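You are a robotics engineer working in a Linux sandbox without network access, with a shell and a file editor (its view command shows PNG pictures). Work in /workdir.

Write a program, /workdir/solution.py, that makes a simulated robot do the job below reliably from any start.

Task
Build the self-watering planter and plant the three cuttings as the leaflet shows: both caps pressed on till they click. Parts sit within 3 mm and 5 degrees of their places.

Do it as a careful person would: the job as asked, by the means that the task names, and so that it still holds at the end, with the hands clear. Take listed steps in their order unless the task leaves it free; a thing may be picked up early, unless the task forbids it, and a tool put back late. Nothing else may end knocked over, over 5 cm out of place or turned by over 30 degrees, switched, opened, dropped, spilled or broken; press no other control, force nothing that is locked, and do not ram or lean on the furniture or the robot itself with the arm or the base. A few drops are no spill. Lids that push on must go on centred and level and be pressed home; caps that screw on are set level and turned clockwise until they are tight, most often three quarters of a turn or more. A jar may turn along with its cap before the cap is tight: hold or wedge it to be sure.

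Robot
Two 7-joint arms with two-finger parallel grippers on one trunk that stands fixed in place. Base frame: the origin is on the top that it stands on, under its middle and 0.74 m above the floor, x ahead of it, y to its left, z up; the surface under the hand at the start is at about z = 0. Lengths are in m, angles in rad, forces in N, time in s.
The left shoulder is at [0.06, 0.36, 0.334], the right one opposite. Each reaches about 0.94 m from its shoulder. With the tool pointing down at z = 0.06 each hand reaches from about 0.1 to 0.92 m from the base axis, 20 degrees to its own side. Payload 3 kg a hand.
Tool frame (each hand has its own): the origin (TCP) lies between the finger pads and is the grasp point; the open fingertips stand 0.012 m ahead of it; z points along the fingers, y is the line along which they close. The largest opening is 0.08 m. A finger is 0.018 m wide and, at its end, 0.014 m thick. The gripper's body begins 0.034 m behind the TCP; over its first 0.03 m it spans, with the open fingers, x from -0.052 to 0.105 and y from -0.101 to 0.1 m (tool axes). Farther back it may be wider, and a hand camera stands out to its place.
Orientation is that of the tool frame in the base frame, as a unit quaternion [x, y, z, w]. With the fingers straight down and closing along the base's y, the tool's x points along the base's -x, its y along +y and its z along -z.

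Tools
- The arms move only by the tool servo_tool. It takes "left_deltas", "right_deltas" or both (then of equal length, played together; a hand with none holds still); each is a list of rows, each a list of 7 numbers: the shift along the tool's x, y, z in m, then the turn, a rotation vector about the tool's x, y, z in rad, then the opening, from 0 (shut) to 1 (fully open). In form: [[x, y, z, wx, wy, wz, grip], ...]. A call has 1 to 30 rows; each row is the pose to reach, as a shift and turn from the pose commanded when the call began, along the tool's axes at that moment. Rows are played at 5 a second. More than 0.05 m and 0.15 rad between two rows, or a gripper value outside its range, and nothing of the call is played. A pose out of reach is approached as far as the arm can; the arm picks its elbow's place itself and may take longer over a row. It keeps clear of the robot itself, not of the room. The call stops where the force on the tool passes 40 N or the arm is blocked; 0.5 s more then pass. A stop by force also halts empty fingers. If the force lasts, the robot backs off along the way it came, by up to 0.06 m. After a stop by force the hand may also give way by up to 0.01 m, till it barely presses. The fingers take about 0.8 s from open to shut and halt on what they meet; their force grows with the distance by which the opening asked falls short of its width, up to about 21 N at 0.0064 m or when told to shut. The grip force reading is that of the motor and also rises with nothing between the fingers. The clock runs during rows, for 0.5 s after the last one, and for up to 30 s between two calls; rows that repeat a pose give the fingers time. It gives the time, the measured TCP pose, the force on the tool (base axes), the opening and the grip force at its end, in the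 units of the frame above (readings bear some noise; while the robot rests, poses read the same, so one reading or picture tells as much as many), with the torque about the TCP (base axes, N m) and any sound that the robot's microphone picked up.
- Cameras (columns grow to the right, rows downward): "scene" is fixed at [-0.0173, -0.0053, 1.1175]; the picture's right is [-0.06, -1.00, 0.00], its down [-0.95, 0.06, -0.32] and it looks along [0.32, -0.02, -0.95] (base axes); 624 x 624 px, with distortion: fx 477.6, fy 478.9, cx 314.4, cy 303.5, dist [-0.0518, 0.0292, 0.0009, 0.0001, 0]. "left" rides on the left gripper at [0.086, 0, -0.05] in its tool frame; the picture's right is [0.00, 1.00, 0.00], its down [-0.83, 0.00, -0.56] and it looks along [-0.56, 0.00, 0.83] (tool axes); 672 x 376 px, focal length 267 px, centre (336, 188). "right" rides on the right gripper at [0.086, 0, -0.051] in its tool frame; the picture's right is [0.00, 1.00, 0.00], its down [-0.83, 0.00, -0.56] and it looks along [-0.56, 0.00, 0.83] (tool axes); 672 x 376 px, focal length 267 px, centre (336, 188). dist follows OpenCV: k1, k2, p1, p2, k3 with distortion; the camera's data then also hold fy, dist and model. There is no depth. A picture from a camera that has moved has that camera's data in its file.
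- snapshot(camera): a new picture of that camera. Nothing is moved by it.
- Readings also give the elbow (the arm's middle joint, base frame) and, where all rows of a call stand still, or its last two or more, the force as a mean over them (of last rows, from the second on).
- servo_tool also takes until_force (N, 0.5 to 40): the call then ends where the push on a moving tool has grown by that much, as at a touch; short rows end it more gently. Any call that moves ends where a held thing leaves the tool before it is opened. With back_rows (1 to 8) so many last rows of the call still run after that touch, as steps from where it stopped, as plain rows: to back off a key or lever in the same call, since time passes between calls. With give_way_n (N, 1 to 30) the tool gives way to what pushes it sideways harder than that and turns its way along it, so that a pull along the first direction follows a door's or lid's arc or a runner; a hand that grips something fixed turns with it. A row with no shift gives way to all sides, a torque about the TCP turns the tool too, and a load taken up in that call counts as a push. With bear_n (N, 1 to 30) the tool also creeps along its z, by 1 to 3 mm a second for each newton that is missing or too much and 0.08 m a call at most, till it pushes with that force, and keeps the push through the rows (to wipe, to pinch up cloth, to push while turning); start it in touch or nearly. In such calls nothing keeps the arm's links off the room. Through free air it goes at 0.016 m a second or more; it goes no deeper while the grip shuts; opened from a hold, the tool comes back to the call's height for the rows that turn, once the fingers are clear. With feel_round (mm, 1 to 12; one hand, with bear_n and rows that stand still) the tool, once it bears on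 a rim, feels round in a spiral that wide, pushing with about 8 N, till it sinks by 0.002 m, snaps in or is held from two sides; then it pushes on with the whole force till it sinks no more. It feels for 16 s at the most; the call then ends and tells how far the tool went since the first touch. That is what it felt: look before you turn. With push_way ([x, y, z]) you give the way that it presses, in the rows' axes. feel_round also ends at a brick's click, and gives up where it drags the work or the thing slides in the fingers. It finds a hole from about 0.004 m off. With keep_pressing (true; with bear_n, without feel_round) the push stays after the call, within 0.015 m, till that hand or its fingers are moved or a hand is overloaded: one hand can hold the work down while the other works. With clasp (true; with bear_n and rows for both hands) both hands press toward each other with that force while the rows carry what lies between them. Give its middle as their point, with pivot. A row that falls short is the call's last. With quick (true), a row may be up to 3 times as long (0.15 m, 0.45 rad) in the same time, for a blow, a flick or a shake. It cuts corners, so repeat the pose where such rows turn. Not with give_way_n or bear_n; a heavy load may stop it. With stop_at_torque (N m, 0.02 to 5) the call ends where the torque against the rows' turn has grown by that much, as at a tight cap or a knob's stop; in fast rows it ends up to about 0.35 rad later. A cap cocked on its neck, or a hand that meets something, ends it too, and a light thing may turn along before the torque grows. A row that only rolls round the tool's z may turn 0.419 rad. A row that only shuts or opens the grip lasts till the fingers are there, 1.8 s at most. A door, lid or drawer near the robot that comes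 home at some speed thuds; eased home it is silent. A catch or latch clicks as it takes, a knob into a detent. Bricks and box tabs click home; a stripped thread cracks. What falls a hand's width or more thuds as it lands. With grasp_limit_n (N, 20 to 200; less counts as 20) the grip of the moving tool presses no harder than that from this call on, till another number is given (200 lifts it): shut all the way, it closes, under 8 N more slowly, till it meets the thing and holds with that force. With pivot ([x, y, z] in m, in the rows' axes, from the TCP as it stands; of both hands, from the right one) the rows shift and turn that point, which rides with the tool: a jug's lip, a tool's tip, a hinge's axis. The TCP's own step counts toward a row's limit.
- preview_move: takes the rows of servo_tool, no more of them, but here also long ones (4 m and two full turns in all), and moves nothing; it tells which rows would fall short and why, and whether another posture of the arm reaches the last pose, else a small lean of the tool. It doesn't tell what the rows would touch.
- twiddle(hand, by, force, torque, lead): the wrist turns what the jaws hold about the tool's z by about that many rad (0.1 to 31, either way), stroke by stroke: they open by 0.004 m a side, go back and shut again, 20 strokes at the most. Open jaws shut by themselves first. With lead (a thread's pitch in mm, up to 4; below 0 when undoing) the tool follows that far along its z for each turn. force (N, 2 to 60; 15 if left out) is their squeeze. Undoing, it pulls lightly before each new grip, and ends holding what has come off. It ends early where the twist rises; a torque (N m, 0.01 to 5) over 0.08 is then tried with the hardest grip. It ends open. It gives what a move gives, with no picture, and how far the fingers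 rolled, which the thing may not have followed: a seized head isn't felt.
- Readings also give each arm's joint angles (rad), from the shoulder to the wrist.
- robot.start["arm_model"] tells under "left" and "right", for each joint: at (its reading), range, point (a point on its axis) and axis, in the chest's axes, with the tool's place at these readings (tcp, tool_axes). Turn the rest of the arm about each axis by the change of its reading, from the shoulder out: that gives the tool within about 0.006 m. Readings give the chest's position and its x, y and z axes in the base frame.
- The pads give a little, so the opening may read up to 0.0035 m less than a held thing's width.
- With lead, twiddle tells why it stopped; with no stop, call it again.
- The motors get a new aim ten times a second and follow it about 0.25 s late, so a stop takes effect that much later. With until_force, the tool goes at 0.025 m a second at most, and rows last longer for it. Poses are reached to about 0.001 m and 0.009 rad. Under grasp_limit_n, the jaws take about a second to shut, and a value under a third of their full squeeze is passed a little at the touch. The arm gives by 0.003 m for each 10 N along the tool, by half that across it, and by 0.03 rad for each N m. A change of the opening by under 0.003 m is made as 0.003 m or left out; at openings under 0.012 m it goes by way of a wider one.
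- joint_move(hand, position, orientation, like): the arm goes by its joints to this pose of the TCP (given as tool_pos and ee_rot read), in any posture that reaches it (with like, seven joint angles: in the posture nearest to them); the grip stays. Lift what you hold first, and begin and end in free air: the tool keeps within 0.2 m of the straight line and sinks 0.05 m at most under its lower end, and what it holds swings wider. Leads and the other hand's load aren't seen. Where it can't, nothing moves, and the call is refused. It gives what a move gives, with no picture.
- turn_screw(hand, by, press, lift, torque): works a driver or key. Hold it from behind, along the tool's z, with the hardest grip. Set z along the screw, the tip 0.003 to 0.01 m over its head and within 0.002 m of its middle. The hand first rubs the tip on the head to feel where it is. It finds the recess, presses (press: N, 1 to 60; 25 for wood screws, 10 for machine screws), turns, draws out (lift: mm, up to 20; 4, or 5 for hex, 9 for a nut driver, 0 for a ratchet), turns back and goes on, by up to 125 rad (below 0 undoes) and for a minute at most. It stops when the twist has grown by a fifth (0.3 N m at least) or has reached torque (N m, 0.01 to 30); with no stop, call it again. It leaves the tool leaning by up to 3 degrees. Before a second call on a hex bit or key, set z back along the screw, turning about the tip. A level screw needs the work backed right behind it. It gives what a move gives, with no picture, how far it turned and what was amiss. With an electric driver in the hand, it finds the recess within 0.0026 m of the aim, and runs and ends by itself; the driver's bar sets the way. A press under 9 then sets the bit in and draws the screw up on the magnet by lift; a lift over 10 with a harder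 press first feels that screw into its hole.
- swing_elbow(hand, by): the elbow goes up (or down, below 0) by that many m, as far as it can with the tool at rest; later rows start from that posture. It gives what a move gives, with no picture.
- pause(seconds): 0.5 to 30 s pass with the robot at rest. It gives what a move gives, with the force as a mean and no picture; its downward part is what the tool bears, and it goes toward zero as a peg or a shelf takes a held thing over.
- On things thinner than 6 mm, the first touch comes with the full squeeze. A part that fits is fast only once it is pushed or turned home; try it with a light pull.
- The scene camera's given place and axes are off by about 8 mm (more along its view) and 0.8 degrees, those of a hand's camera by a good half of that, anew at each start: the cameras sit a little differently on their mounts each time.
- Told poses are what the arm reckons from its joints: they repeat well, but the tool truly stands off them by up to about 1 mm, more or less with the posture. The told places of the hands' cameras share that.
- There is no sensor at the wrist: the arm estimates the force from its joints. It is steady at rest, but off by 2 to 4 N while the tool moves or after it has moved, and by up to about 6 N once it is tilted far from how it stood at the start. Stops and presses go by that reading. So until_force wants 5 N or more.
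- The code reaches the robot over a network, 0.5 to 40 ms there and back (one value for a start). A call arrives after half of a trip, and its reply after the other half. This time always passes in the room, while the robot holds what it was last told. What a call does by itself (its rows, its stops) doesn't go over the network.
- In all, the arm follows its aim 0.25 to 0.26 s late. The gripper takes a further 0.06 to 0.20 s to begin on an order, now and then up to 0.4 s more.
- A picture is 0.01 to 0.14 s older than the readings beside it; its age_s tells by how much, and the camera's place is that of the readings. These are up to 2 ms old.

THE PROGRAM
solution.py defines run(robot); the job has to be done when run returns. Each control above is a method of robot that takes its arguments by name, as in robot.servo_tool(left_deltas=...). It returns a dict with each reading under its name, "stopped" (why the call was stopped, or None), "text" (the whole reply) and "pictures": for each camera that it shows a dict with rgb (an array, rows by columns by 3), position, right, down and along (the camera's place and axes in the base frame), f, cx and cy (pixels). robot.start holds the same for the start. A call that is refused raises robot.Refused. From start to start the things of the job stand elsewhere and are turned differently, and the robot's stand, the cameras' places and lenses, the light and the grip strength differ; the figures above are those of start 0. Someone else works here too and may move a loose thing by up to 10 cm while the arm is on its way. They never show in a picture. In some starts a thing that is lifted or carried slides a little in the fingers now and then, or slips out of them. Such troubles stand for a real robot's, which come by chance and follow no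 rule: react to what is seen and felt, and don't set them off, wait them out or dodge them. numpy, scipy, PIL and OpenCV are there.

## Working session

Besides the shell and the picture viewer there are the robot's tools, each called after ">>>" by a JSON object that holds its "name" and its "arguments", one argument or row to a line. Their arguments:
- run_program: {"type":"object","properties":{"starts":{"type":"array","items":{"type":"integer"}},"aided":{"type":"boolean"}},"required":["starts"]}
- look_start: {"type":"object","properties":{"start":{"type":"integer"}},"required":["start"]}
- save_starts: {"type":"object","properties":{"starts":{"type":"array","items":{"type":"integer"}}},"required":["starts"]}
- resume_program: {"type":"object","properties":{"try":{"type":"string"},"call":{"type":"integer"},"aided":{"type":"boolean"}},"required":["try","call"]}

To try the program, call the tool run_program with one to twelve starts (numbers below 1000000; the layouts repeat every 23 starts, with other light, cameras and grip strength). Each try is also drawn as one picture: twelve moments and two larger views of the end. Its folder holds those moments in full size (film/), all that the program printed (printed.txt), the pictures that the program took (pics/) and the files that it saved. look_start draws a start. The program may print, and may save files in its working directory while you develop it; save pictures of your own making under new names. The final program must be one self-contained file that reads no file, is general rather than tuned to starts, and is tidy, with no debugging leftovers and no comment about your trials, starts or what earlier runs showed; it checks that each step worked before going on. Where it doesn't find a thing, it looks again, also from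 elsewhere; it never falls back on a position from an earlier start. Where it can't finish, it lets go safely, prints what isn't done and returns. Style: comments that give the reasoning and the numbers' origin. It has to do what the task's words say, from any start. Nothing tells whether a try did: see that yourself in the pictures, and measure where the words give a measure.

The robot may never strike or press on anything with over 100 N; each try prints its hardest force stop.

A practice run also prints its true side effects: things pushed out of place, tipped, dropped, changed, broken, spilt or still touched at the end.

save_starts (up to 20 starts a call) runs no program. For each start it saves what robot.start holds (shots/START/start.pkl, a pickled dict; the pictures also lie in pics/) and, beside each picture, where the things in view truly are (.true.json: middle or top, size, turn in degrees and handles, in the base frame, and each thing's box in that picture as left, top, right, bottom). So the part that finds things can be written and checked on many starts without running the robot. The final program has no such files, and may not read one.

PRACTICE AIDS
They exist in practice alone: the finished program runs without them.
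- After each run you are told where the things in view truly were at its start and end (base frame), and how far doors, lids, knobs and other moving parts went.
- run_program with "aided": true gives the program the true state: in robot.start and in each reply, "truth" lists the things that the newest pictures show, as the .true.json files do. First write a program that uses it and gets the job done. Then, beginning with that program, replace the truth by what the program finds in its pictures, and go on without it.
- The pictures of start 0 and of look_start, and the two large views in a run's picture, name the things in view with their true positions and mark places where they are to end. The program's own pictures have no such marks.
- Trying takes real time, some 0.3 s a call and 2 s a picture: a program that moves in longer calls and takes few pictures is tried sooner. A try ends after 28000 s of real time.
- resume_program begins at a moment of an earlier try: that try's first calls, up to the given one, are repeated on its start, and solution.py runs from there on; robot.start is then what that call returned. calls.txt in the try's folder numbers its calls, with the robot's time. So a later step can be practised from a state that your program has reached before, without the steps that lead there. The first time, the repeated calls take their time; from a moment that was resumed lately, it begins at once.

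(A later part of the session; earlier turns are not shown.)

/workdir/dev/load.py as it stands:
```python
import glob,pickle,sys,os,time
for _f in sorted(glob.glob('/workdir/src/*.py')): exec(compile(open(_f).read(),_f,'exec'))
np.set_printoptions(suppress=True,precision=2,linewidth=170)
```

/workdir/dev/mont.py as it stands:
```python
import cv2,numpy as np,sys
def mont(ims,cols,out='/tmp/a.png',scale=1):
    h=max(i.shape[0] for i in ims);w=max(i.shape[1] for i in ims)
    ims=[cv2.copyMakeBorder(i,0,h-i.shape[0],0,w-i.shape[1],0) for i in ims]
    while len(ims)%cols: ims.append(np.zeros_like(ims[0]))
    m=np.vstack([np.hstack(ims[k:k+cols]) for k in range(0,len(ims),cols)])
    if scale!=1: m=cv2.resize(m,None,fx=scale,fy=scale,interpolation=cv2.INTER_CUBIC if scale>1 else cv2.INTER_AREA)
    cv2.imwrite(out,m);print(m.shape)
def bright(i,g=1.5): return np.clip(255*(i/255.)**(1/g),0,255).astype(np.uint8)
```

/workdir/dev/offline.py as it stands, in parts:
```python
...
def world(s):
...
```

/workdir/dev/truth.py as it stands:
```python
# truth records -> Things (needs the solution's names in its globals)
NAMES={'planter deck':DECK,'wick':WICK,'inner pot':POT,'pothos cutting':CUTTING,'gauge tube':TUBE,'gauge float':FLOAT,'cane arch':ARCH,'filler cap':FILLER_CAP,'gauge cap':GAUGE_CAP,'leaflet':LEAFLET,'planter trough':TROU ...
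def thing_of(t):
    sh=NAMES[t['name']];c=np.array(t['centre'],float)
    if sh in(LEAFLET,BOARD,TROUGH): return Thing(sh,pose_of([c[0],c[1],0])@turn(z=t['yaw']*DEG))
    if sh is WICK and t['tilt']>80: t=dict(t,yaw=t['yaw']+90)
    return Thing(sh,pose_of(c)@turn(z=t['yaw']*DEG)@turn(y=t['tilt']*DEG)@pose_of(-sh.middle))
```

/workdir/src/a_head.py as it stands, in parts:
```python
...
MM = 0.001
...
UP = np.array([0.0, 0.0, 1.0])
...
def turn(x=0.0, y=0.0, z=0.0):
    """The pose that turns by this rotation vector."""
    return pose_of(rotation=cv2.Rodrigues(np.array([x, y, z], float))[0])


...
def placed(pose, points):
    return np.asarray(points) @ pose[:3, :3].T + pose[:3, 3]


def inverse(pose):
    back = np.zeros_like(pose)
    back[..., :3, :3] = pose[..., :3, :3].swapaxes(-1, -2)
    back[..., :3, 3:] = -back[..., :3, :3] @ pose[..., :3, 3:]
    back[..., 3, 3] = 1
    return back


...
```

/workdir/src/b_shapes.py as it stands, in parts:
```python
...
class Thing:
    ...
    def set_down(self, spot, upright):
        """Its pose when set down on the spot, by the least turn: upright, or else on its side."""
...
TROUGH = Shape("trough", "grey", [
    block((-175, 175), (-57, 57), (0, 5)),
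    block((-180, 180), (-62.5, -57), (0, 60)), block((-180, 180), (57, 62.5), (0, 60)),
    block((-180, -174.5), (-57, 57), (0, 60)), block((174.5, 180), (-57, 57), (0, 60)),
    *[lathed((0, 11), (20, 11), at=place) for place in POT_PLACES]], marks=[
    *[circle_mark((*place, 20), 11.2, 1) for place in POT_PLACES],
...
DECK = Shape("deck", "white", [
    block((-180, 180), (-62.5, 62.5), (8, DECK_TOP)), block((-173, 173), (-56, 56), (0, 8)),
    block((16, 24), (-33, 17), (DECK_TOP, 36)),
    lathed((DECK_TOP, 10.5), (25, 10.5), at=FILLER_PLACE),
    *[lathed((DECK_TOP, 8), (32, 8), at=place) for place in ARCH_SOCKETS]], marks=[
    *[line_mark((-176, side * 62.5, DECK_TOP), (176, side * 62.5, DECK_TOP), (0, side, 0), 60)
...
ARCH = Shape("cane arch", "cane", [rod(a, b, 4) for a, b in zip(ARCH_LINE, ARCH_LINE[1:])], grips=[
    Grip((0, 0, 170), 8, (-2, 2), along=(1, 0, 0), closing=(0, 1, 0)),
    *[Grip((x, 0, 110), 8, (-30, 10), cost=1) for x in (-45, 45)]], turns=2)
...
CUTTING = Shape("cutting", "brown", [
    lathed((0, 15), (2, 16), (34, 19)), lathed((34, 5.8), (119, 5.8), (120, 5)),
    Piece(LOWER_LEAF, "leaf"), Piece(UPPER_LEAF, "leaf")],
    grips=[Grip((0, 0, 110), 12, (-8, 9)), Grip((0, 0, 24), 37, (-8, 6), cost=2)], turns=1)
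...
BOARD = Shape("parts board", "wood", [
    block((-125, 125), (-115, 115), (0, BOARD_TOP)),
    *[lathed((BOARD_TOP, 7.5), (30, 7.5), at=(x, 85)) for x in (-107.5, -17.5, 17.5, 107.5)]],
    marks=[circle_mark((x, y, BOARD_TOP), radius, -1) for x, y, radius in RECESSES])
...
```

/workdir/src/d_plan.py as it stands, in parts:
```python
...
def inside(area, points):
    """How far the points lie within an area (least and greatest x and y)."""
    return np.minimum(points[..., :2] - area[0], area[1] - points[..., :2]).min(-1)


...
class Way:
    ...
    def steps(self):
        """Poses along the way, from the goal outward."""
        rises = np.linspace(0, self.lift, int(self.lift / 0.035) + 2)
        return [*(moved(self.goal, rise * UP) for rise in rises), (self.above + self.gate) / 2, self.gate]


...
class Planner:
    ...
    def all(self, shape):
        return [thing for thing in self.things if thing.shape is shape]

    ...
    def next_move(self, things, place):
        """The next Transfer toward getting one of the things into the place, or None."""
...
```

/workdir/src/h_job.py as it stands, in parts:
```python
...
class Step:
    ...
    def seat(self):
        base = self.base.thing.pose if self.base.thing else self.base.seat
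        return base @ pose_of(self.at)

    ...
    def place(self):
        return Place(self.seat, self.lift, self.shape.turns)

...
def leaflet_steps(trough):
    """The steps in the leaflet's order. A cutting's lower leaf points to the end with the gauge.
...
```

```bash
cd /workdir && for f in $(grep -l "slipped" runs/*/log.txt); do case $f in *032_*|*033_*|*036_*) continue;; esac; echo "== $f"; grep -n -B6 -A1 "TROUBLE.*slipped" $f | grep "PLAN\|TROUBLE\|hold\|width\|arrived" | cut -c1-130 | tail -12; done 2>&1 | head -120
```

```text
== runs/017_start14/log.txt
303-[756s #504]   width 10.50
304-[757s #506]   hold 0.50 0.66 155 [-0.1  0.  -0. ] [ 0.3 -0.1 -0. ] err [ 0.1 -0.4  0.1] tilt 0.4/0
305-[757s #506]   hold 3.00 0.67 157 [-1.   0.   0.4] [ 0.3  0.3 -0. ] err [ 0.1 -1.  -0.3] tilt 0.3/0
306-[757s #506]   hold 7.00 0.67 156 [-1.3  0.   0.7] [ 0.3  0.4 -0. ] err [ 0.1 -1.2 -0.5] tilt 0.4/0
308:[759s #507] TROUBLE a part slipped out of the left hand
309-[760s #508]   arrived 1 [0.5 0.4 0.3] 0.00
== runs/019_start18/log.txt
202-[482s #320]   width 8.10
204:[484s #321] TROUBLE a part slipped out of the left hand
205-[487s #323]   arrived 1 [-0.6 -0.4  0.4] 0.22
== runs/019_start7/log.txt
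191-[417s #261]   width 11.10
193:[419s #262] TROUBLE a part slipped out of the right hand
194-[421s #264]   arrived 1 [-0.2 -0.4  0.5] 0.28
== runs/021_start6/log.txt
127-[258s #183]   width 10.80
128-[259s #185]   hold 0.50 0.94 62 [-0.  -0.   0.1] [ 0.1 -0.4 -0. ] err [ 0.9  0.5 -0.1] tilt 0.3/0
132:[264s #188] TROUBLE a part slipped out of the right hand
133-[265s #189]   arrived 1 [-0.5  0.2 -0.3] 0.28
== runs/022_start10/log.txt
356-[857s #564]   width 54.20
357-[859s #566]   hold 0.50 0.81 189 [-0.2 -0.1  0.4] [-0.1 -0.1  0. ] err [-0.2 -0.5 -0.3] tilt 0.1/0
359:[860s #567] TROUBLE a part slipped out of the right hand
360-[865s #570]   arrived 2 [ 0.   0.1 -0.6] 0.00
437-[1071s #700]   width 28.80
438-[1072s #702]   hold 0.50 0.89 44 [-0.1  0.1 -0. ] [ 0.   0.2 -0. ] err [-0.1  0.2  0.3] tilt 89.6/90
439-[1072s #702]   hold 3.00 1.00 49 [-1.2  0.2  0.8] [-0.1  0.8 -0.1] err [ 0.6  1.1 -0.7] tilt 89.0/90
440-[1072s #702]   hold 7.00 0.98 47 [-1.1  0.1  0.7] [-0.4  1.5 -0.1] err [ 0.5  1.  -0.7] tilt 88.3/90
443:[1080s #705] TROUBLE a part slipped out of the left hand
== runs/022_start19/log.txt
382-[1029s #641]   width 28.10
383-[1030s #643]   hold 0.50 0.99 87 [ 0.4 -0.1  0.1] [-0.   0.5  0.1] err [-1.8 -0.6  0.3] tilt 89.8/90
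385-[1035s #646]   arrived 1 [-0.4  0.2 -0.1] 0.16
387:[1038s #648] TROUBLE a part slipped out of the left hand
388-[1041s #650]   arrived 1 [-0.6  0.5 -0.1] 0.22
== runs/022_start8/log.txt
387-[944s #596]   width 10.70
388-[945s #598]   hold 0.50 0.95 42 [ 0. -0. -0.] [-0.1  0.4 -0.1] err [ 0.  -0.2 -1.3] tilt 0.5/0
389-[945s #598]   hold 3.00 0.93 43 [ 0.3 -0.  -0.2] [-0.1  0.4 -0.1] err [-0.  -0.2 -0.9] tilt 0.5/0
390-[945s #598]   hold 7.00 0.89 46 [ 0.2 -0.  -0.3] [-0.4  1.7  0. ] err [-0.9  0.5 -0.9] tilt 1.7/0
392:[949s #600] TROUBLE a part slipped out of the right hand
393-[950s #601]   arrived 1 [-0.4  0.5 -0.1] 0.23
== runs/024_start33/log.txt
286-[672s #439]   hold 0.50 0.71 157 [ 0.1 -0.  -1.1] [0.1 0.2 0.1] err [-0.4 -0.3 -0. ] tilt 1.2/1 yaw 76.2/76.0
287-[672s #439]   hold 3.00 0.87 153 [ 1.2  0.  -1.6] [ 0.2 -1.4  0.1] err [-0.1 -0.4  0.9] tilt 1.4/1 yaw 76.2/76.0
288-[672s #439]   hold 7.00 0.88 153 [ 1.2 -0.  -1.6] [ 0.2 -1.4  0.1] err [-0.1 -0.4  0.9] tilt 1.5/1 yaw 76.2/76.0
292:[678s #441] TROUBLE a part slipped out of the left hand
== runs/024_start38/log.txt
442-[1135s #719]   width 10.90
443-[1136s #721]   hold 0.50 0.96 284 [ 0.5 -0.1  0.3] [-0.2  0.2  4.3] err [ 3.1 -0.2 -0.7] tilt 0.2/0 yaw -146.5/-147.0
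447:[1144s #725] TROUBLE a part slipped out of the right hand
448-[1146s #726]   arrived 1 [0.  0.3 0. ] 0.23
477-[1240s #778]   width 10.60
478-[1241s #780]   hold 0.50 0.96 26 [-0.2  0.1 -0.2] [-0.1  0.  -0.1] err [ 0.6 -2.5  1.9] tilt 84.1/84 yaw 94.9/95.0
479-[1241s #780]   hold 3.00 1.00 24 [-0.   0.1 -0.4] [-0.   0.2 -0. ] err [ 0.8 -2.5  1.9] tilt 83.9/84 yaw 94.8/95.0
480-[1241s #780]   hold 7.00 1.00 24 [ 0.2  0.  -0.7] [ 0.2  0.  -0.1] err [ 1.  -2.2  2.3] tilt 84.1/84 yaw 95.0/95.0
482:[1245s #782] TROUBLE a part slipped out of the right hand
483-[1246s #783]   arrived 1 [-0.1  0.2 -0.9] 0.11
== runs/031_start139/log.txt
269-[745s #463]   width 8.10
271:[746s #464] TROUBLE a part slipped out of the left hand
272-[749s #466]   arrived 1 [-0.2 -0.1  0.3] 0.36
363-[1017s #620]   hold 3.00 1.00 97 [-5.2  0.1  3.8] [ 0.1 -0.2 -0.1] err [-0.3  0.4 -6.3] tilt 0.2/0
365-[1029s #625]   arrived 2 [-0.3 -0.2 -0.4] 0.16
366-[1031s #626] TROUBLE injected with filler cap
367-[1040s #630]   arrived 2 [ 0.   0.5 -0.4] 0.19
369:[1042s #632] TROUBLE a part slipped out of the left hand
370-[1044s #634]   arrived 1 [-0.3  0.2 -0.5] 0.11
622-[1775s #1085]   width 26.60
624:[1776s #1086] TROUBLE a part slipped out of the right hand
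625-[1780s #1088]   arrived 1 [-0.  -0.1  0.6] 0.19
== runs/034_start208/log.txt
310-[906s #556]   width 26.00
311-[907s #558]   hold 0.50 0.94 112 [ 0.1 -0.1 -0.2] [ 0.  -0.2  0.1] err None
314:[916s #560] TROUBLE a part slipped out of the left hand
315-[917s #561]   arrived 1 [-0.5  0.2  0.2] 0.16
== runs/034_start212/log.txt
318-[751s #521]   width 10.90
319-[753s #523]   hold 0.50 0.94 135 [0.2 0.  0.4] [-0.1  0.4  0. ] err None
321:[754s #524] TROUBLE a part slipped out of the left hand
322-[755s #525]   arrived 1 [0.2 0.5 0.2] 0.00
441-[1081s #728]   width 11.20
443:[1083s #729] TROUBLE a part slipped out of the right hand
444-[1086s #731]   arrived 1 [-0.1 -0.6  0.4] 0.17
== runs/034_start214/log.txt
365-[935s #590]   width 10.70
366-[936s #592]   hold 0.50 0.94 125 [-0. -0.  0.] [ 0.6 -0.2 -0. ] err None
370:[940s #594] TROUBLE a part slipped out of the left hand
371-[940s #595]   arrived 1 [ 0.   0.  -0.5] 0.28
== runs/035_start217/log.txt
275-[650s #439]   width 54.70
277:[651s #440] TROUBLE a part slipped out of the left hand
278-[656s #443]   arrived 1 [-0.1 -0.   0.2] 0.08
== runs/037_start239/log.txt
309-[807s #505]   width 11.00
311:[808s #506] TROUBLE a part slipped out of the right hand
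312-[811s #508]   arrived 1 [-0.2  0.9 -0.1] 0.14
514-[1440s #860]   width 7.20
515-[1442s #862]   hold 0.50 0.81 148 [-0.2  0.1 -0.1] [ 0.  -0.1 -0.2] err None
516-[1442s #862]   hold 3.00 0.74 149 [ 0.1 -0.2  0.6] [-0.3  0.   0.4] err None
517-[1442s #862]   hold 7.00 0.80 161 [ 0.7 -0.1 -2.1] [-0.3  0.7  0.7] err None
520:[1446s #864] TROUBLE a part slipped out of the right hand
631-[1879s #1115]   width 6.80
633:[1881s #1116] TROUBLE a part slipped out of the left hand
634-[1884s #1119]   arrived 2 [-0.1  0.1 -0.2] 0.36
== runs/038_start231/log.txt
499-[1360s #859]   width 11.20
501:[1362s #860] TROUBLE a part slipped out of the right hand
502-[1367s #863]   arrived 1 [-0.5 -0.4  0.1] 0.40
== runs/039_start240/log.txt
310-[776s #523]   width 54.20
311-[778s #525]   hold 0.50 0.78 185 [-0.   0.   0.2] [ 0.  -0.1 -0.1] err None
312-[778s #525]   hold 3.00 0.77 185 [-0.1  0.   0.2] [ 0.  -0.2 -0.2] err None
313-[778s #525]   hold 7.00 0.78 186 [-0.1  0.   0.3] [ 0.  -0.2 -0.8] err None
315:[779s #526] TROUBLE a part slipped out of the right hand
316-[783s #528]   arrived 1 [ 0.4 -0.3  0.6] 0.30
487-[1307s #849]   width 12.00
489:[1308s #850] TROUBLE a part slipped out of the right hand
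490-[1311s #852]   arrived 1 [-0.2 -0.4 -0.4] 0.17
```

```bash
cd /workdir && cat dev/rv.py | head -40; cat > dev/t_topple.py <<'EOF'
# is there a plan for a part that has toppled near where it stood?  usage: t_topple.py seed layouts...
from offline import *
def case(s,k,rng):
    P=world(s); steps=leaflet_steps(P.all(TROUGH)[0])
    for st in steps[:k]:
        loose=[t for t in P.all(st.shape) if not t.fitted]
        t=min(loose,key=lambda t:np.linalg.norm(t.middle-st.seat[:3,3])); t.pose=st.seat; t.fitted=True; st.thing=t
    st=steps[k]; loose=[t for t in P.all(st.shape) if not t.fitted]
    t=min(loose,key=lambda t:np.linalg.norm(t.middle-st.seat[:3,3]))
    room=P.room([t]); B=P.all(BOARD)[0]; mid=t.middle*[1,1,0]
    for _ in range(200):
        a=rng.uniform(0,2*np.pi); spot=mid+rng.normal(size=3)*[.012,.012,0]+np.array([np.cos(a),np.sin(a),0])*t.shape.height*.4
        on=(np.abs(placed(inverse(B.pose),spot)[:2])<[.125,.115]).all()
        q=Thing(t.shape,turn(z=a)@turn(y=np.pi/2)@turn(z=np.pi/2 if t.shape in (ARCH,CUTTING) else 0))
        pose=q.set_down(spot+on*.02*UP,False)
        pts=placed(pose,np.vstack([p.skin for p in t.shape.body])); high=pts[pts[:,2]>on*.02+.004]
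        if room.query(high)[0].min()>.0025 and (cdist(pts,P.fixed[:,:3])-P.fixed[:,3]).min()>-.003 and inside(P.table,pts).min()>0:
            t.pose=pose; return P,st,t,on
    return None
if __name__=='__main__':
  seed=int(sys.argv[1])
  for s in map(int,sys.argv[2:]):
    for k in range(17):
        rng=np.random.default_rng([seed,s,k])
        P=world(s); steps=leaflet_steps(P.all(TROUGH)[0])
        if k>=len(steps) or steps[k].shape in (DECK,): continue
        c=case(s,k,rng)
        if not c: print(s,k,steps[k].shape.name,'no room',flush=True); continue
        P,st,t,on=c; t0=time.time(); m=P.next_move([t],st.place)
        kind='NONE' if not m else 'push' if isinstance(m.place,Push) else 'clear' if m.thing is not t else 'direct' if m.place.lift==st.place.lift else 'stop'
        print(s,k,t.shape.name,(t.middle/MM).round(),'board' if on else '',kind,m and round(m.cost,1),f'{time.time()-t0:.0f}s',flush=True)
EOF
export OMP_NUM_THREADS=1 OPENBLAS_NUM_THREADS=1; timeout 400 ./py dev/t_topple.py 0 17
```

```text
# load the views of a run
from load import *
from mont import *
from oldviews import draw,ortho
exec(open('/workdir/dev/truth.py').read())
SH={s.name:s for s in NAMES.values()}
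class FA:
    def __init__(s,side): s.side=side;s.gains=np.ones(3,np.float32);s.camera_error=np.eye(4);s.width=.08;s.pose=np.eye(4);s.hold=np.eye(4);s.mount=pose_of([.0863,.0003,-.0506],np.array([[0,1,0],[-.8261,0,-.5635],[-.5635,0,.8261]]).T)
def rundir(r): return glob.glob(f"/workdir/runs/{int(r):03d}_*" if isinstance(r,int) else f"/workdir/runs/{r[0]:03d}_start{r[1]}")[0]
def run_views(r,tags=None,err=False):
    D=rundir(r);d=pickle.load(open(D+'/dev.pkl','rb'));A={s:FA(s) for s in('left','right')};V=[]
    F=sorted((f for f in glob.glob(D+'/pics/*.png') if not os.path.basename(f).startswith('000') and 'scene' not in f),key=lambda f:int(os.path.basename(f).split('_')[0]))[-len(d['views']):]
    for e,f in zip(d['views'],F):
        if tags and not any(t in e['tag'] for t in tags): continue
        a=A[e['side']];a.width=e['width'];a.hold=e['hold'];a.mount=e.get('mount',a.mount)
        if err: a.camera_error=e['err']
        if 'gains' in e: a.gains=e['gains']
        pic=dict(e['pic'],rgb=cv2.imread(f)[...,::-1].copy())
        v=View(a,pic,e['balls'],e['held'] and Thing(SH[e['held']],np.eye(4)));v.e=e;v.tag=e['tag'];v.n=e['n'];V.append(v)
        v.things=[]
        for n,p,f,h in e['things']: t=Thing(SH[n],p);t.fitted=f;t.held=h;v.things.append(t)
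    return V,A,[thing_of(t) for t in d['truth']]
17 0 wick [ 486. -177.    6.]  stop 7.7 78s
17 1 wick [ 512. -157.    6.]  clear 0.0 17s
17 2 wick [  45. -474.    6.]  NONE None 23s
17 4 filler cap [416. 286.  16.]  direct 1.5 2s
17 5 pot [167.   1.  28.]  stop 2.6 14s
17 6 pot [ 401. -162.   28.]  stop 4.4 25s
17 7 pot [ 112. -163.   28.]  stop 3.8 28s
17 8 gauge tube [ 141. -477.   14.]  NONE None 41s
17 9 gauge float [ 222. -451.   27.] board stop 6.9 60s
17 10 gauge cap [127. 139.  15.]  stop 2.5 22s
17 11 cane arch [ 400. -464.   24.] board clear 0.0 31s
```

```bash
cd /workdir && export OMP_NUM_THREADS=1 OPENBLAS_NUM_THREADS=1; (./py dev/t_topple.py 0 0 2 4 6 8 10 12 14 16 18 20 22 > /tmp/top_a.txt 2>&1 &); (./py dev/t_topple.py 0 1 3 5 7 9 11 13 15 19 21 > /tmp/top_b.txt 2>&1 &) ; sleep 570; cat /tmp/top_a.txt /tmp/top_b.txt | wc -l
```

```text
25
```

```bash
cd /workdir && cat src/g_crew.py | sed '/# DEV$/d'
```

```text
# ----------------------------------------------------------------------------- moving and looking

# Large things are looked for first: once on the map, they explain what they hide.
THINGS = [TROUGH, BOARD, DECK, LEAFLET, *[ARCH] * 2, *[POT] * 3, TUBE, FLOAT, FILLER_CAP,
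          *[CUTTING] * 3, *[WICK] * 3, GAUGE_CAP]
SAFE_HEIGHT = 0.2       # the hands stay over the tallest part (an arch, 0.18) while one is lost
# Views of the trough from above and from four sides: the camera's place from the trough's middle,
# and the tool's yaw and pitch in degrees. They are for the left hand; the right one mirrors them.
TROUGH_VIEWS = [(0, 0, 0.32, 0, 34), (-0.1, -0.05, 0.3, 0, 8), (0, -0.13, 0.3, 50, 15),
                (0, 0.13, 0.3, -50, 15), (0.09, 0, 0.33, 0, 50)]


def borne_out(support, colour):
    """Whether a thing is there, by the shares of its edges and its colour that are seen. Shadows
    may take half of the edges away, and glare much of the colour."""
    return support > 0.25 and colour > 0.12 and support + 0.5 * colour > 0.55


class Crew:
    """The two arms at work: they travel, look, and keep the planner's map up to date."""

    def __init__(self, robot):
        self.robot = robot
        self.arms = [Arm(robot, "left"), Arm(robot, "right")]
        self.planner = Planner(self.arms)
        self.random = self.planner.random
        self.planner.things = self.things = [Thing(shape, pose_of(-UP)) for shape in THINGS]
        self.trough = self.things[0]
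        for thing in self.things:
            thing.lost, thing.sure = True, False

    def others(self, thing=None):
        """The things, besides this one, that rest in known places."""
        return [other for other in self.things if not (other is thing or other.held or other.lost)]

    def travel(self, arm, joints, pose=None):
        """Through free air to this posture, in which the tool has this pose."""
        route = RouteSearch(self.planner, arm, joints).best()
        if route is None:
            raise NoWay(f"the {arm.side} arm finds no free way")
        arm.follow(route)
        if pose is not None:
            arm.move(pose)

    def stand_aside(self, arm, joints):
        if np.abs(arm.joints - joints).max() > 0.15:
            self.travel(arm, joints)

    def rise(self, arm, height):
        """Brings the TCP up to this height, as straight as the room allows."""
        pose = moved(arm.aim, (height - arm.aim[2, 3]) * UP)
        joints, reached = arm.solve(pose, arm.joints)
        if height > arm.aim[2, 3] + 0.01 and reached[0] and (arm.slack(joints) > LEAST_SLACK).all():
            aside = self.planner.other(arm).joints
            if self.planner.spare(arm, joints, arm.width, self.planner.room(), aside).min() > 0:
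                with suppress(Trouble):
                    self.travel(arm, joints[0], pose)

    # -- taking pictures

    def look(self, arm):
        """A new view. Things that it shows to be gone from their places are marked as lost. The
        small parts in the planter go where that goes."""
        picture = self.robot.snapshot(camera=arm.side)["pictures"][arm.side]
        arm.note_mount(picture)
        other = self.planner.other(arm)
        balls = np.vstack([self.planner.fixed, np.c_[arm.link_balls(arm.joints)[1][0], Arm.BALLS][:8],
                           np.c_[other.link_balls(other.joints)[1][0], Arm.BALLS]])
        view = View(arm, picture, balls, arm.load)
        for thing in self.others():
            thing.lost = thing.sure and (thing.shape.large or not thing.fitted) and view.misses(thing)
        return view

    def look_from(self, arms, cameras, costs=0.0):
        """The view from the best of these poses that one of the arms gets to, in a list; an empty
        one if none does. The poses have the camera's position and the tool's axes."""
        room, plans = self.planner.room(), []
        for arm in arms:
            tools = cameras @ pose_of(-arm.mount[:3, 3])
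            aside = self.planner.rest(self.planner.other(arm), tools[:1, :3, 3])
            more, joints = self.planner.path_costs(arm, [tools], 0.0, arm.width, room, aside)
            # The arm swings in less exactly than it comes down to a grip, so the hand keeps well off all things.
            more += 150 * (AMPLE_SPARE - hand_to_points(tools, arm.width, room.data))
            if any(thing.lost for thing in self.things):
                more += UNFIT * (hand_to_table(moved(tools, -SAFE_HEIGHT * UP), arm.width) < 0)
            # Short ways are better, and so is a way for which the other arm need not move.
            more += (costs + 0.15 * np.abs(joints - arm.joints).max(1)
                     + min(np.abs(self.planner.other(arm).joints - aside).max(), 1.5))
            plans += [(more[k], arm, aside, joints[k], tools[k]) for k in np.argsort(more)[:2] if more[k] < UNFIT]
        for _, arm, aside, joints, pose in sorted(plans, key=lambda plan: plan[0]):
            try:
                self.stand_aside(self.planner.other(arm), aside)
                self.travel(arm, joints, pose)
                return [self.look(arm)]
            except Trouble:
                self.planner.tried.append((arm, pose))
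        return []

    def look_at(self, target, offset, thing=None):
        """A view of the target, where the thing is, from about this far off it (see look_from)."""
        count = 500
        strays = self.random.normal(size=(count, 3)) * np.linspace(0, 0.4, count)[:, None]
        sights = strays * np.linalg.norm(offset) - offset
        # The fingers fill the picture's foot, so the target is kept toward its head.
        yaws, nods = self.random.uniform([-np.pi, -0.4], [np.pi, 0.15], (count, 2)).T
        ahead, aside, up = (unit(sights)[:, None] @ turns_about(2, yaws)[:, :3, :3])[:, 0].T
        pitches = CAMERA_LEAN - np.arctan2(ahead, -up) + nods
        lines = target - np.linspace(0.15, 1, 18)[:, None] * sights[:, None]
        hidden = self.planner.load_gaps(lines, self.planner.room([thing])) < 0.01
        costs = 10 * np.sum(strays ** 2, 1) + (aside / 0.5) ** 4 + 0.5 * pitches ** 2 + 5 * hidden
        cameras = moved(turns_about(2, yaws) @ turns_about(1, pitches + np.pi), target - sights)
        return self.look_from(self.arms, cameras, costs)

    def look_round(self, target, radius, height, count, thing=None):
        """Views of the target from so many places on a circle over it."""
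        offsets = placed(turn(z=self.random.uniform(0, 2 * np.pi)), ring(radius, height * UP, count))
        return [view for offset in offsets for view in self.look_at(target, offset, thing)]

    def sweep(self):
        """Views of the whole table, each time from other places. One takes in about 0.4 x 0.7 m."""
        xs, ys = (np.linspace(low + 0.1, high - 0.1, count) for (low, high), count in zip(self.planner.table.T, (3, 5)))
        return [view for k, y in enumerate(ys) for x in xs[::1 - 2 * (k % 2)]
                for view in self.look_round(np.array([x, y, 0.02]), 0.1, 0.33, 1)]

    # -- the map

    def survey(self):
        """Photographs the table, calibrates the cameras and looks for all things."""
        def rows(arm, ys):
            """The near row looks back to the robot's feet, the far one out to the table's edge."""
            poses = [tool_pose([x, y * np.sign(arm.base[1]), 0.45], 0, pitch * DEG) for k, y in enumerate(ys)
                     for x, pitch in ((0.47, 20), (0.33, 45))[::1 - 2 * (k % 2)]]
            return [view for pose in poses for view in self.look_from([arm], pose[None])]

        for arm in self.arms:
            self.rise(arm, 0.4)
        views = []
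        for arm in self.arms:
            own = rows(arm, (0.38, 0.12))
            set_gains(arm, own)
            views += own
        # Walls may stand close behind the table, and 0.15 m from its ends.
        self.planner.table = table_edges(views)
        self.planner.fence = self.planner.table + [[-0.35, -0.15], [0.025, 0.15]]
        for arm in self.arms[::-1]:
            outer = abs(self.planner.table[int(arm.base[1] > 0), 1]) - 0.08
            views += rows(arm, [min(outer, 0.64)] * bool(outer > 0.48))
        self.planner.table = table_edges(views)

        # Turned end for end, three of the trough's four rings would still fit: 0.76 of its edges.
        for least in (0.85, 0.8, 0.6):
            evidence = Evidence(views, TROUGH.colour, [], self.planner.table, self.planner.table, 0.07)
            for self.trough.pose, _ in list(search(TROUGH, evidence, self.random))[:1]:
                close = [view for arm in self.arms for side in np.sign(arm.base[1:2])
                         for x, y, z, yaw, pitch in TROUGH_VIEWS for view in self.look_from([arm], tool_pose(
                             self.trough.pose[:3, 3] + [x, side * y, z], side * yaw * DEG, pitch * DEG)[None])]
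                support = calibrate(self.trough, close)
                if support > least:
                    self.trough.lost, self.trough.sure, self.trough.fitted = False, True, True
                    return self.find_lost(views + close, self.planner.table)
            views += self.sweep()
        raise DeadEnd("the trough is not to be found")

    def shift(self, thing, pose):
        """Gives a thing its new pose. All that is fitted in the planter goes along with the trough
        or the deck."""
        change = pose @ inverse(thing.pose)
        for other in self.things:
            if other is thing or (other.fitted and thing.fitted and thing.shape.large):
                other.pose, other.lost, other.sure = change @ other.pose, False, True

    def find_lost(self, views, area):
        for thing in self.things:
            found = thing.lost and find(thing.shape, views, self.others(thing), self.planner.table, area, self.random)
            if found:
                self.shift(thing, found.pose)
                thing.sure, thing.set_here = found.sure, False

    def inspect(self, thing):
        """Measures a thing anew in close views from all sides. If it is not there, it is lost. The
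        views are aimed by its old pose, so where that proves far off, they are taken once more."""
        distance = 0.09 + thing.shape.extent
        likely = thing.pose if thing.set_here or thing.fitted else None
        for _ in range(2):
            middle, axis = thing.middle, thing.pose[:3, 2]
            views = self.look_round(middle, 0.75 * distance, distance, 5, thing)
            for side in (-1, 1) if thing.shape is GAUGE_CAP and abs(axis[2]) < 0.5 else ():     # into its ends
                views += self.look_at(middle, 0.13 * side * axis + 0.11 * UP, thing)
            area = middle[:2] + np.array([[-1], [1]]) * (thing.shape.extent + 0.03)
            found = find(thing.shape, views, self.others(thing), self.planner.table, area, self.random, likely)
            thing.lost = not found
            if found:
                self.shift(thing, found.pose)
            if np.linalg.norm(thing.middle - middle) < 0.02 and abs(thing.pose[:3, 2] @ axis) > 0.8:
                break

    def update_map(self):
        """Finds what is lost: round the place where it surely was, or else all over the table.
        Then takes a close look at what has been seen only vaguely."""
        sweeps = 0
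        for _ in range(3 * len(self.things)):
            lost = [thing for thing in self.things if thing.lost]
            vague = [thing for thing in self.things if not thing.sure]
            if not lost and not vague:
                return
            if not lost:
                self.inspect(vague[0])
                continue
            for arm in self.arms:
                self.rise(arm, SAFE_HEIGHT + 0.06)
            if lost[0].sure:
                lost[0].sure, spot = False, lost[0].middle * [1, 1, 0] + 0.02 * UP
                area = spot[:2] + np.array([[-1], [1]]) * (lost[0].shape.extent + 0.2)
                self.find_lost(self.look_round(spot, 0.13, 0.3, 4, lost[0]), area)
            elif sweeps < 3:
                sweeps += 1
                self.find_lost(self.sweep(), self.planner.table)
            else:
                break
        raise DeadEnd(f"the {(lost + vague)[0].shape.name} is not to be found")

    def measure(self, thing, views, slide):
        """Fits a thing that rests where it is to the views: it may have slid by about slide, and
        turned accordingly. False if they show that it is not there."""
        turn_shows = bool(thing.shape.turns or thing.shape.large or not thing.standing)
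        spin = slide / max(thing.shape.extent, 0.02) * turn_shows
        trial, others = Thing(thing.shape, thing.pose), self.others(thing)
        # Its height is known, but the camera's only to about 0.7 mm.
        support, count = align(trial, views, others, [slide, slide, 0.0007, 0, 0, spin], 0.002 + 1.5 * slide)
        colour = colour_shown(trial, views, others)
        if count >= 20 and borne_out(support, colour):
            self.shift(thing, moved(trial.pose, (thing.pose - trial.pose)[2, 3] * UP))
        return count < 20 or borne_out(support, colour)
```

```bash
sleep 575; cat /tmp/top_a.txt /tmp/top_b.txt | wc -l
```

```text
48
```

```bash
sleep 575; cat /tmp/top_a.txt /tmp/top_b.txt | wc -l
```

```text
71
```

```bash
sleep 575; cat /tmp/top_a.txt /tmp/top_b.txt | wc -l; grep -h "NONE\|push\|room" /tmp/top_?.txt
```

```text
86
0 11 cane arch [ 380. -263.   24.] board NONE None 61s
0 12 cane arch [ 443. -374.    4.]  NONE None 62s
2 1 wick [511. -98.   6.]  push 2.5 113s
2 2 wick [ 103. -211.    6.]  push 3.8 181s
2 8 gauge tube [83. 17. 14.]  NONE None 41s
2 12 cane arch [ 414. -295.    4.]  NONE None 56s
4 2 wick [ 107. -246.    6.]  push 10.1 87s
1 0 wick [157. 249.   6.]  push 9.0 74s
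1 4 filler cap [175. 386.  16.]  push 7.2 98s
1 11 cane arch [ 433. -162.   24.] board NONE None 79s
1 12 cane arch [ 453. -274.    4.]  NONE None 46s
3 12 cane arch [ 356. -493.   24.] board NONE None 100s
5 1 wick [377.  26.   6.]  NONE None 41s
```

```bash
cd /workdir; pgrep -fa t_topple; cat /tmp/top_a.txt /tmp/top_b.txt | wc -l; cat /tmp/top_a.txt /tmp/top_b.txt | awk '{print}' | sed 's/ \+/ /g' | head -120; cmp solution.py bak/solution_clean_040.py && echo same
```

```text
100
0 0 wick [125. 96. 6.] stop 8.8 90s
0 1 wick [ 493. -220. 6.] clear 0.7 16s
0 2 wick [ 530. -298. 6.] clear 0.0 13s
0 4 filler cap [113. 193. 16.] stop 11.3 74s
0 5 pot [423. 234. 28.] direct 2.8 7s
0 6 pot [449. 146. 28.] stop 4.1 29s
0 7 pot [438. -21. 28.] stop 3.4 29s
0 8 gauge tube [ 517. -201. 14.] stop 6.0 76s
0 9 gauge float [ 258. -330. 27.] board direct 3.4 53s
0 10 gauge cap [389. 502. 15.] direct 1.3 2s
0 11 cane arch [ 380. -263. 24.] board NONE None 61s
0 12 cane arch [ 443. -374. 4.] NONE None 62s
0 13 cutting [ 128. -267. 19.] stop 22.6 92s
0 14 cutting [ 541. -300. 19.] stop 2.4 56s
0 15 cutting [ 334. -454. 19.] stop 3.3 53s
2 0 wick [140. -62. 6.] clear 0.5 15s
2 1 wick [511. -98. 6.] push 2.5 113s
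2 2 wick [ 103. -211. 6.] push 3.8 181s
2 4 filler cap [333. 623. 16.] direct 1.3 2s
2 5 pot [431. 237. 28.] direct 2.8 20s
2 6 pot [411. 389. 28.] direct 3.2 40s
2 7 pot [479. 57. 28.] stop 4.2 31s
2 8 gauge tube [83. 17. 14.] NONE None 41s
2 9 gauge float [ 218. -163. 27.] board direct 1.5 4s
2 10 gauge cap [227. 618. 15.] direct 1.1 2s
2 11 cane arch [ 370. -113. 24.] board clear 0.1 29s
2 12 cane arch [ 414. -295. 4.] NONE None 56s
2 13 cutting [154. 218. 19.] stop 11.7 148s
2 14 cutting [ 370. -159. 39.] board stop 2.3 68s
2 15 cutting [ 553. -211. 19.] stop 3.8 65s
4 0 wick [519. -39. 6.] clear 0.1 24s
4 1 wick [502. -94. 6.] stop 7.3 55s
4 2 wick [ 107. -246. 6.] push 10.1 87s
4 4 filler cap [ 82. 240. 16.] clear 0.3 18s
4 5 pot [428. 181. 28.] direct 2.6 19s
4 6 pot [429. 34. 28.] stop 4.2 56s
4 7 pot [406. 304. 28.] stop 5.8 35s
4 8 gauge tube [126. -57. 14.] stop 13.8 114s
4 9 gauge float [ 273. -309. 27.] board stop 5.1 54s
4 10 gauge cap [338. 579. 15.] direct 1.5 2s
4 11 cane arch [ 437. -123. 24.] board direct 2.1 11s
4 12 cane arch [ 396. -248. 24.] board direct 4.5 125s
4 13 cutting [139. 45. 19.] stop 8.4 97s
4 14 cutting [ 528. -213. 19.] stop 9.3 117s
4 15 cutting [ 519. -380. 19.] stop 5.2 65s
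6 0 wick [453. 26. 6.] clear 0.0 20s
6 1 wick [ 145. -237. 6.] push 8.0 81s
6 2 wick [ 230. -403. 6.] stop 9.8 177s
6 4 filler cap [197. 546. 16.] stop 2.9 25s
1 0 wick [157. 249. 6.] push 9.0 74s
1 1 wick [ 162. -194. 6.] clear 0.1 15s
1 2 wick [ 430. -310. 6.] stop 3.5 36s
1 4 filler cap [175. 386. 16.] push 7.2 98s
1 5 pot [397. 324. 28.] stop 5.0 26s
1 6 pot [411. 185. 28.] stop 5.8 27s
1 7 pot [436. 259. 28.] stop 4.2 21s
1 8 gauge tube [520. -81. 14.] stop 4.1 53s
1 9 gauge float [ 259. -163. 27.] board direct 2.8 14s
1 10 gauge cap [ 86. 666. 15.] direct 1.0 2s
1 11 cane arch [ 433. -162. 24.] board NONE None 79s
1 12 cane arch [ 453. -274. 4.] NONE None 46s
1 13 cutting [132. 108. 19.] stop 6.2 72s
1 14 cutting [ 93. -71. 19.] stop 16.1 68s
1 15 cutting [ 260. -372. 19.] stop 5.9 70s
3 0 wick [ 450. -142. 6.] stop 6.3 63s
3 1 wick [ 185. -264. 6.] stop 7.5 75s
3 2 wick [ 468. -274. 6.] stop 6.1 68s
3 4 filler cap [271. 372. 16.] stop 2.7 23s
3 5 pot [166. 39. 28.] stop 4.4 24s
3 6 pot [443. -19. 28.] stop 4.4 30s
3 7 pot [ 104. -147. 28.] clear 0.1 10s
3 8 gauge tube [ 181. -187. 14.] stop 6.6 120s
3 9 gauge float [ 272. -471. 27.] board clear 0.4 29s
3 10 gauge cap [533. 304. 15.] direct 1.1 2s
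3 11 cane arch [ 407. -328. 24.] board direct 4.2 87s
3 12 cane arch [ 356. -493. 24.] board NONE None 100s
3 13 cutting [ 488. -408. 19.] stop 4.8 64s
3 14 cutting [ 126. -529. 19.] stop 8.6 70s
3 15 cutting [ 383. -641. 19.] stop 3.5 44s
5 0 wick [164. 160. 6.] clear 0.2 16s
5 1 wick [377. 26. 6.] NONE None 41s
5 2 wick [ 118. -210. 6.] stop 8.1 63s
5 4 filler cap [485. 526. 16.] direct 1.3 2s
5 5 pot [108. 207. 28.] stop 8.0 35s
5 6 pot [472. 5. 28.] stop 3.7 31s
5 7 pot [285. 523. 28.] stop 4.1 20s
5 8 gauge tube [ 260. -433. 14.] stop 7.2 126s
5 9 gauge float [ 258. -293. 27.] board direct 4.3 57s
5 10 gauge cap [448. 184. 15.] direct 1.7 9s
5 11 cane arch [ 411. -134. 24.] board direct 7.2 101s
5 12 cane arch [ 347. -257. 24.] board direct 5.7 143s
5 13 cutting [530. -63. 19.] stop 9.4 112s
5 14 cutting [ 583. -332. 19.] stop 5.6 88s
5 15 cutting [ 390. -437. 19.] stop 7.4 107s
7 0 wick [190. 156. 6.] stop 7.7 77s
7 1 wick [111. -67. 6.] push 3.3 71s
7 2 wick [ 111. -271. 6.] NONE None 33s
7 4 filler cap [130. 94. 16.] stop 4.9 39s
7 5 pot [480. 106. 28.] stop 2.4 28s
7 6 pot [395. 20. 28.] clear 0.0 15s
same
```

```bash
cd /workdir && pkill -f t_topple; cat /tmp/top_a.txt /tmp/top_b.txt > dev/topple0.txt; sed '/# DEV$/d' src/f_find.py | sed -n 120,290p
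```

```text
        changed = draws[keep, None] + 0.8 ** generation * changes * random.normal(size=(len(keep), 50, 6))
        if shape.extent > 0.045:    # a long thing fits nearly as well when it is slid along itself
            slides = 0.7 * shape.extent * random.uniform(-1, 1, (len(keep), 20, 1))
            changed[:, 30:] = draws[keep, None]
            changed[:, 30:, :3] += poses_of(draws[keep])[:, None, :3, 0 if shape.large else 2] * slides
        changed[:, 0] = draws[keep]
        changed[draws[keep, 4] <= 0, :, 4] = 0
        found = merits(changed.reshape(-1, 6)).reshape(len(keep), -1)
        draws, merit = changed[np.arange(len(keep)), found.argmax(1)], found.max(1)
    best = [k for k in np.argsort(-merit)[:5] if merit[k] > max(merit.max() - 0.15, 0.12)]
    return zip(poses_of(draws)[best], merit[best])


def settle(thing, views, others):
    """Fits a thing that is roughly found to its edges. Returns the share of them that is there."""
    free = bool(thing.shape.grips)
    for reach in (0.01, 0.005) if thing.shape.large else (0.005,):
        spin = reach / max(thing.shape.extent, 0.02)
        spread = np.r_[reach, reach, free * np.array([0.003, 0.05, 0.05]), spin]
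        support = align(thing, views, others, spread, reach)[0]
    # What is nearly upright, or nearly on the table, is taken to be so, unless that fits clearly worse.
    askew = -1, None
    if tilt_of(thing.pose) < 0.15:
        askew = support - 0.12, thing.pose
        thing.pose = moved(thing.set_down(thing.middle * [1, 1, 0], True), thing.bottom * UP)
    # A tall, thin thing's outline tells little of its height. If it reaches into the board, it stands in a recess.
    sunk = thing.standing and thing.bottom < (BOARD_TOP - 4) * MM and any(
        np.abs(placed(inverse(other.pose), thing.middle)[:2]).max() < 0.115 for other in others if other.shape is BOARD)
    resting = sunk or thing.bottom < 0.0025
    thing.pose = moved(thing.pose, resting * (sunk * RECESS_FLOOR * MM - thing.bottom) * UP)
    spread = [0.002, 0.002, 0.002 * (not resting), 0, 0, 0.05 * (thing.shape.turns or not thing.standing)]
    plain = align(thing, views, others, spread, 0.003)[0], thing.pose
    support, thing.pose = plain if plain[0] > askew[0] else askew
    return support


def twins_of(shape, pose):
    """The poses that colour alone does not tell from this one."""
    twists = (turns_about(2, np.arange(4) * np.pi / 2) if shape is BOARD else
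              turns_about(2, [0, np.pi]) if shape in (TROUGH, DECK) else
              turns_about(0, [0] if shape in (LEAFLET, ARCH, CUTTING) else [0, np.pi]))
    return pose @ moved(twists, shape.middle) @ pose_of(-shape.middle)


def spin_by_leaves(cutting, views, others, table):
    leaves = Evidence(views, "leaf", others, table, cutting.middle[:2] + [[-0.08], [0.08]])
    blades = np.vstack([piece.skin for piece in CUTTING.pieces if piece.colour == "leaf"])
    spun = cutting.pose @ turns_about(2, np.arange(90) * 4 * DEG)
    cutting.pose = spun[leaves.merits(spun, blades).argmax()]


def mouth_shown(cap, views, others):
    """The clear cap's outline is nearly the same either way round. But the rim of its mouth, from
    11 mm out, has some 3 % less red to its green than what lies within, whether the light makes it
    brighter or darker; its closed end is plain. Above 0 if the views show such a rim where this
    pose has the mouth, below 0 if they show none."""
    inner, rim = (placed(cap.pose, ring(radius * MM, [0, 0, 0], 60)) for radius in (6.5, 12.5))
    steps, weights = [0.0], [0.005]
    for view in views:
        facing = unit(cap.pose[:3, 3] - view.pose[:3, 3]) @ cap.pose[:3, 2]
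        seen = view.sees(rim, others)
        if facing > 0.12 and seen.any():
            within, outside = view.sample(view.tones, view.pixels(np.array([inner[seen], rim[seen]])))[..., 1]
            steps.append(np.median(within - outside).clip(-0.02, 0.04) - 0.013)
            weights.append(facing ** 2 * seen.mean())
    return np.average(steps, weights=weights)


def collar_shown(tube, views, others):
    """The tube's ends differ by little more than its collar. How well the views show the tube's
    colour where this pose has the collar stand out from its outline; from -0.5 to 0.5."""
    brim, fits = ring(12.6 * MM, 84 * MM * UP, 120), [0.5] * 5
    for view in views:
        enter, leave = TUBE.pieces[0].span(placed(inverse(tube.pose), view.pose[:3, 3]), brim)
        points = placed(tube.pose, brim[leave < enter])
        pixels = view.pixels(points[view.sees(points, others)])
        fits += list(view.sample(view.likeness(TUBE.colour), pixels[None])[0]) if len(pixels) else []
    return np.mean(fits) - 0.5


def calibrate(trough, views):
    """Measures the trough, and how far each camera stands off its told place, in views of the
    trough from several sides. Which way round it stands shows only now."""
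    arms, trials = list({view.arm: None for view in views}), []
    for pose in twins_of(TROUGH, trough.pose):
        trough.pose, supports = pose, []
        for arm in arms:
            arm.camera_error = np.eye(4)
        for shift, reach, both in ((0.006, 0.016, False), (0.003, 0.008, False), (0.002, 0.003, True)):
            supports = [align(trough, [view for view in views if both or view.arm is arm], [],
                              [shift, shift, 0, 0, 0, 0.02], reach, calibrate=arm)[0] for arm in arms]
        trials.append((min(supports), trough.pose, [arm.camera_error for arm in arms]))
    support, trough.pose, errors = max(trials, key=lambda trial: trial[0])
    for arm, error in zip(arms, errors):
        arm.camera_error = error
    return support


def find(shape, views, things, table, area, random, likely=None):
    """A thing of this shape that the views show in the area and that is not among the things on
    the map; or None. Both its colour and its edges have to be there. Against a pose that is
    likely beforehand, any other has to fit much better."""
    height = 0.03 if shape is LEAFLET else max(shape.height + 0.08, 0.15)
    # In a dim picture the deck could pass for the trough that it covers.
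    behind = [thing for thing in things if (shape, thing.shape) != (DECK, TROUGH)]
    evidence = Evidence(views, shape.colour, behind, table, area, height)
    best, best_merit = None, 0.8
    # A wick's ends are alike; the other three cannot stand on their heads.
    candidates = [(twin, merit) for pose, merit in search(shape, evidence, random) for twin in twins_of(shape, pose)
                  if twin[2, 2] > -0.7 or shape not in (WICK, ARCH, CUTTING, FLOAT)]
    if likely is not None:
        candidates.append((likely, evidence.merits(likely[None], shape.probes, shape.halo)[0] + 0.15))
    for pose, merit in candidates:
        thing = Thing(shape, pose)
        if shape is CUTTING:
            spin_by_leaves(thing, views, things, table)
        # A thing is rather upright than on its side, and rather so than upside down.
        whole = 2 * merit + settle(thing, views, things) + 0.05 * thing.pose[2, 2]
        if shape is GAUGE_CAP:
            whole += 10 * mouth_shown(thing, views, things)
        if shape is TUBE:
            whole += 0.6 * collar_shown(thing, views, things)
        if whole > best_merit:
            best, best_merit = thing, whole
    if best:
        # From afar, only plain cases are taken for sure. Leaves and the clear cap's mouth need a close look.
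        best.sure = (best_merit > 1.3 and tilt_of(best.pose) < 0.01 and best.bottom < 0.025
                     and shape not in (CUTTING, GAUGE_CAP))
    return best
```

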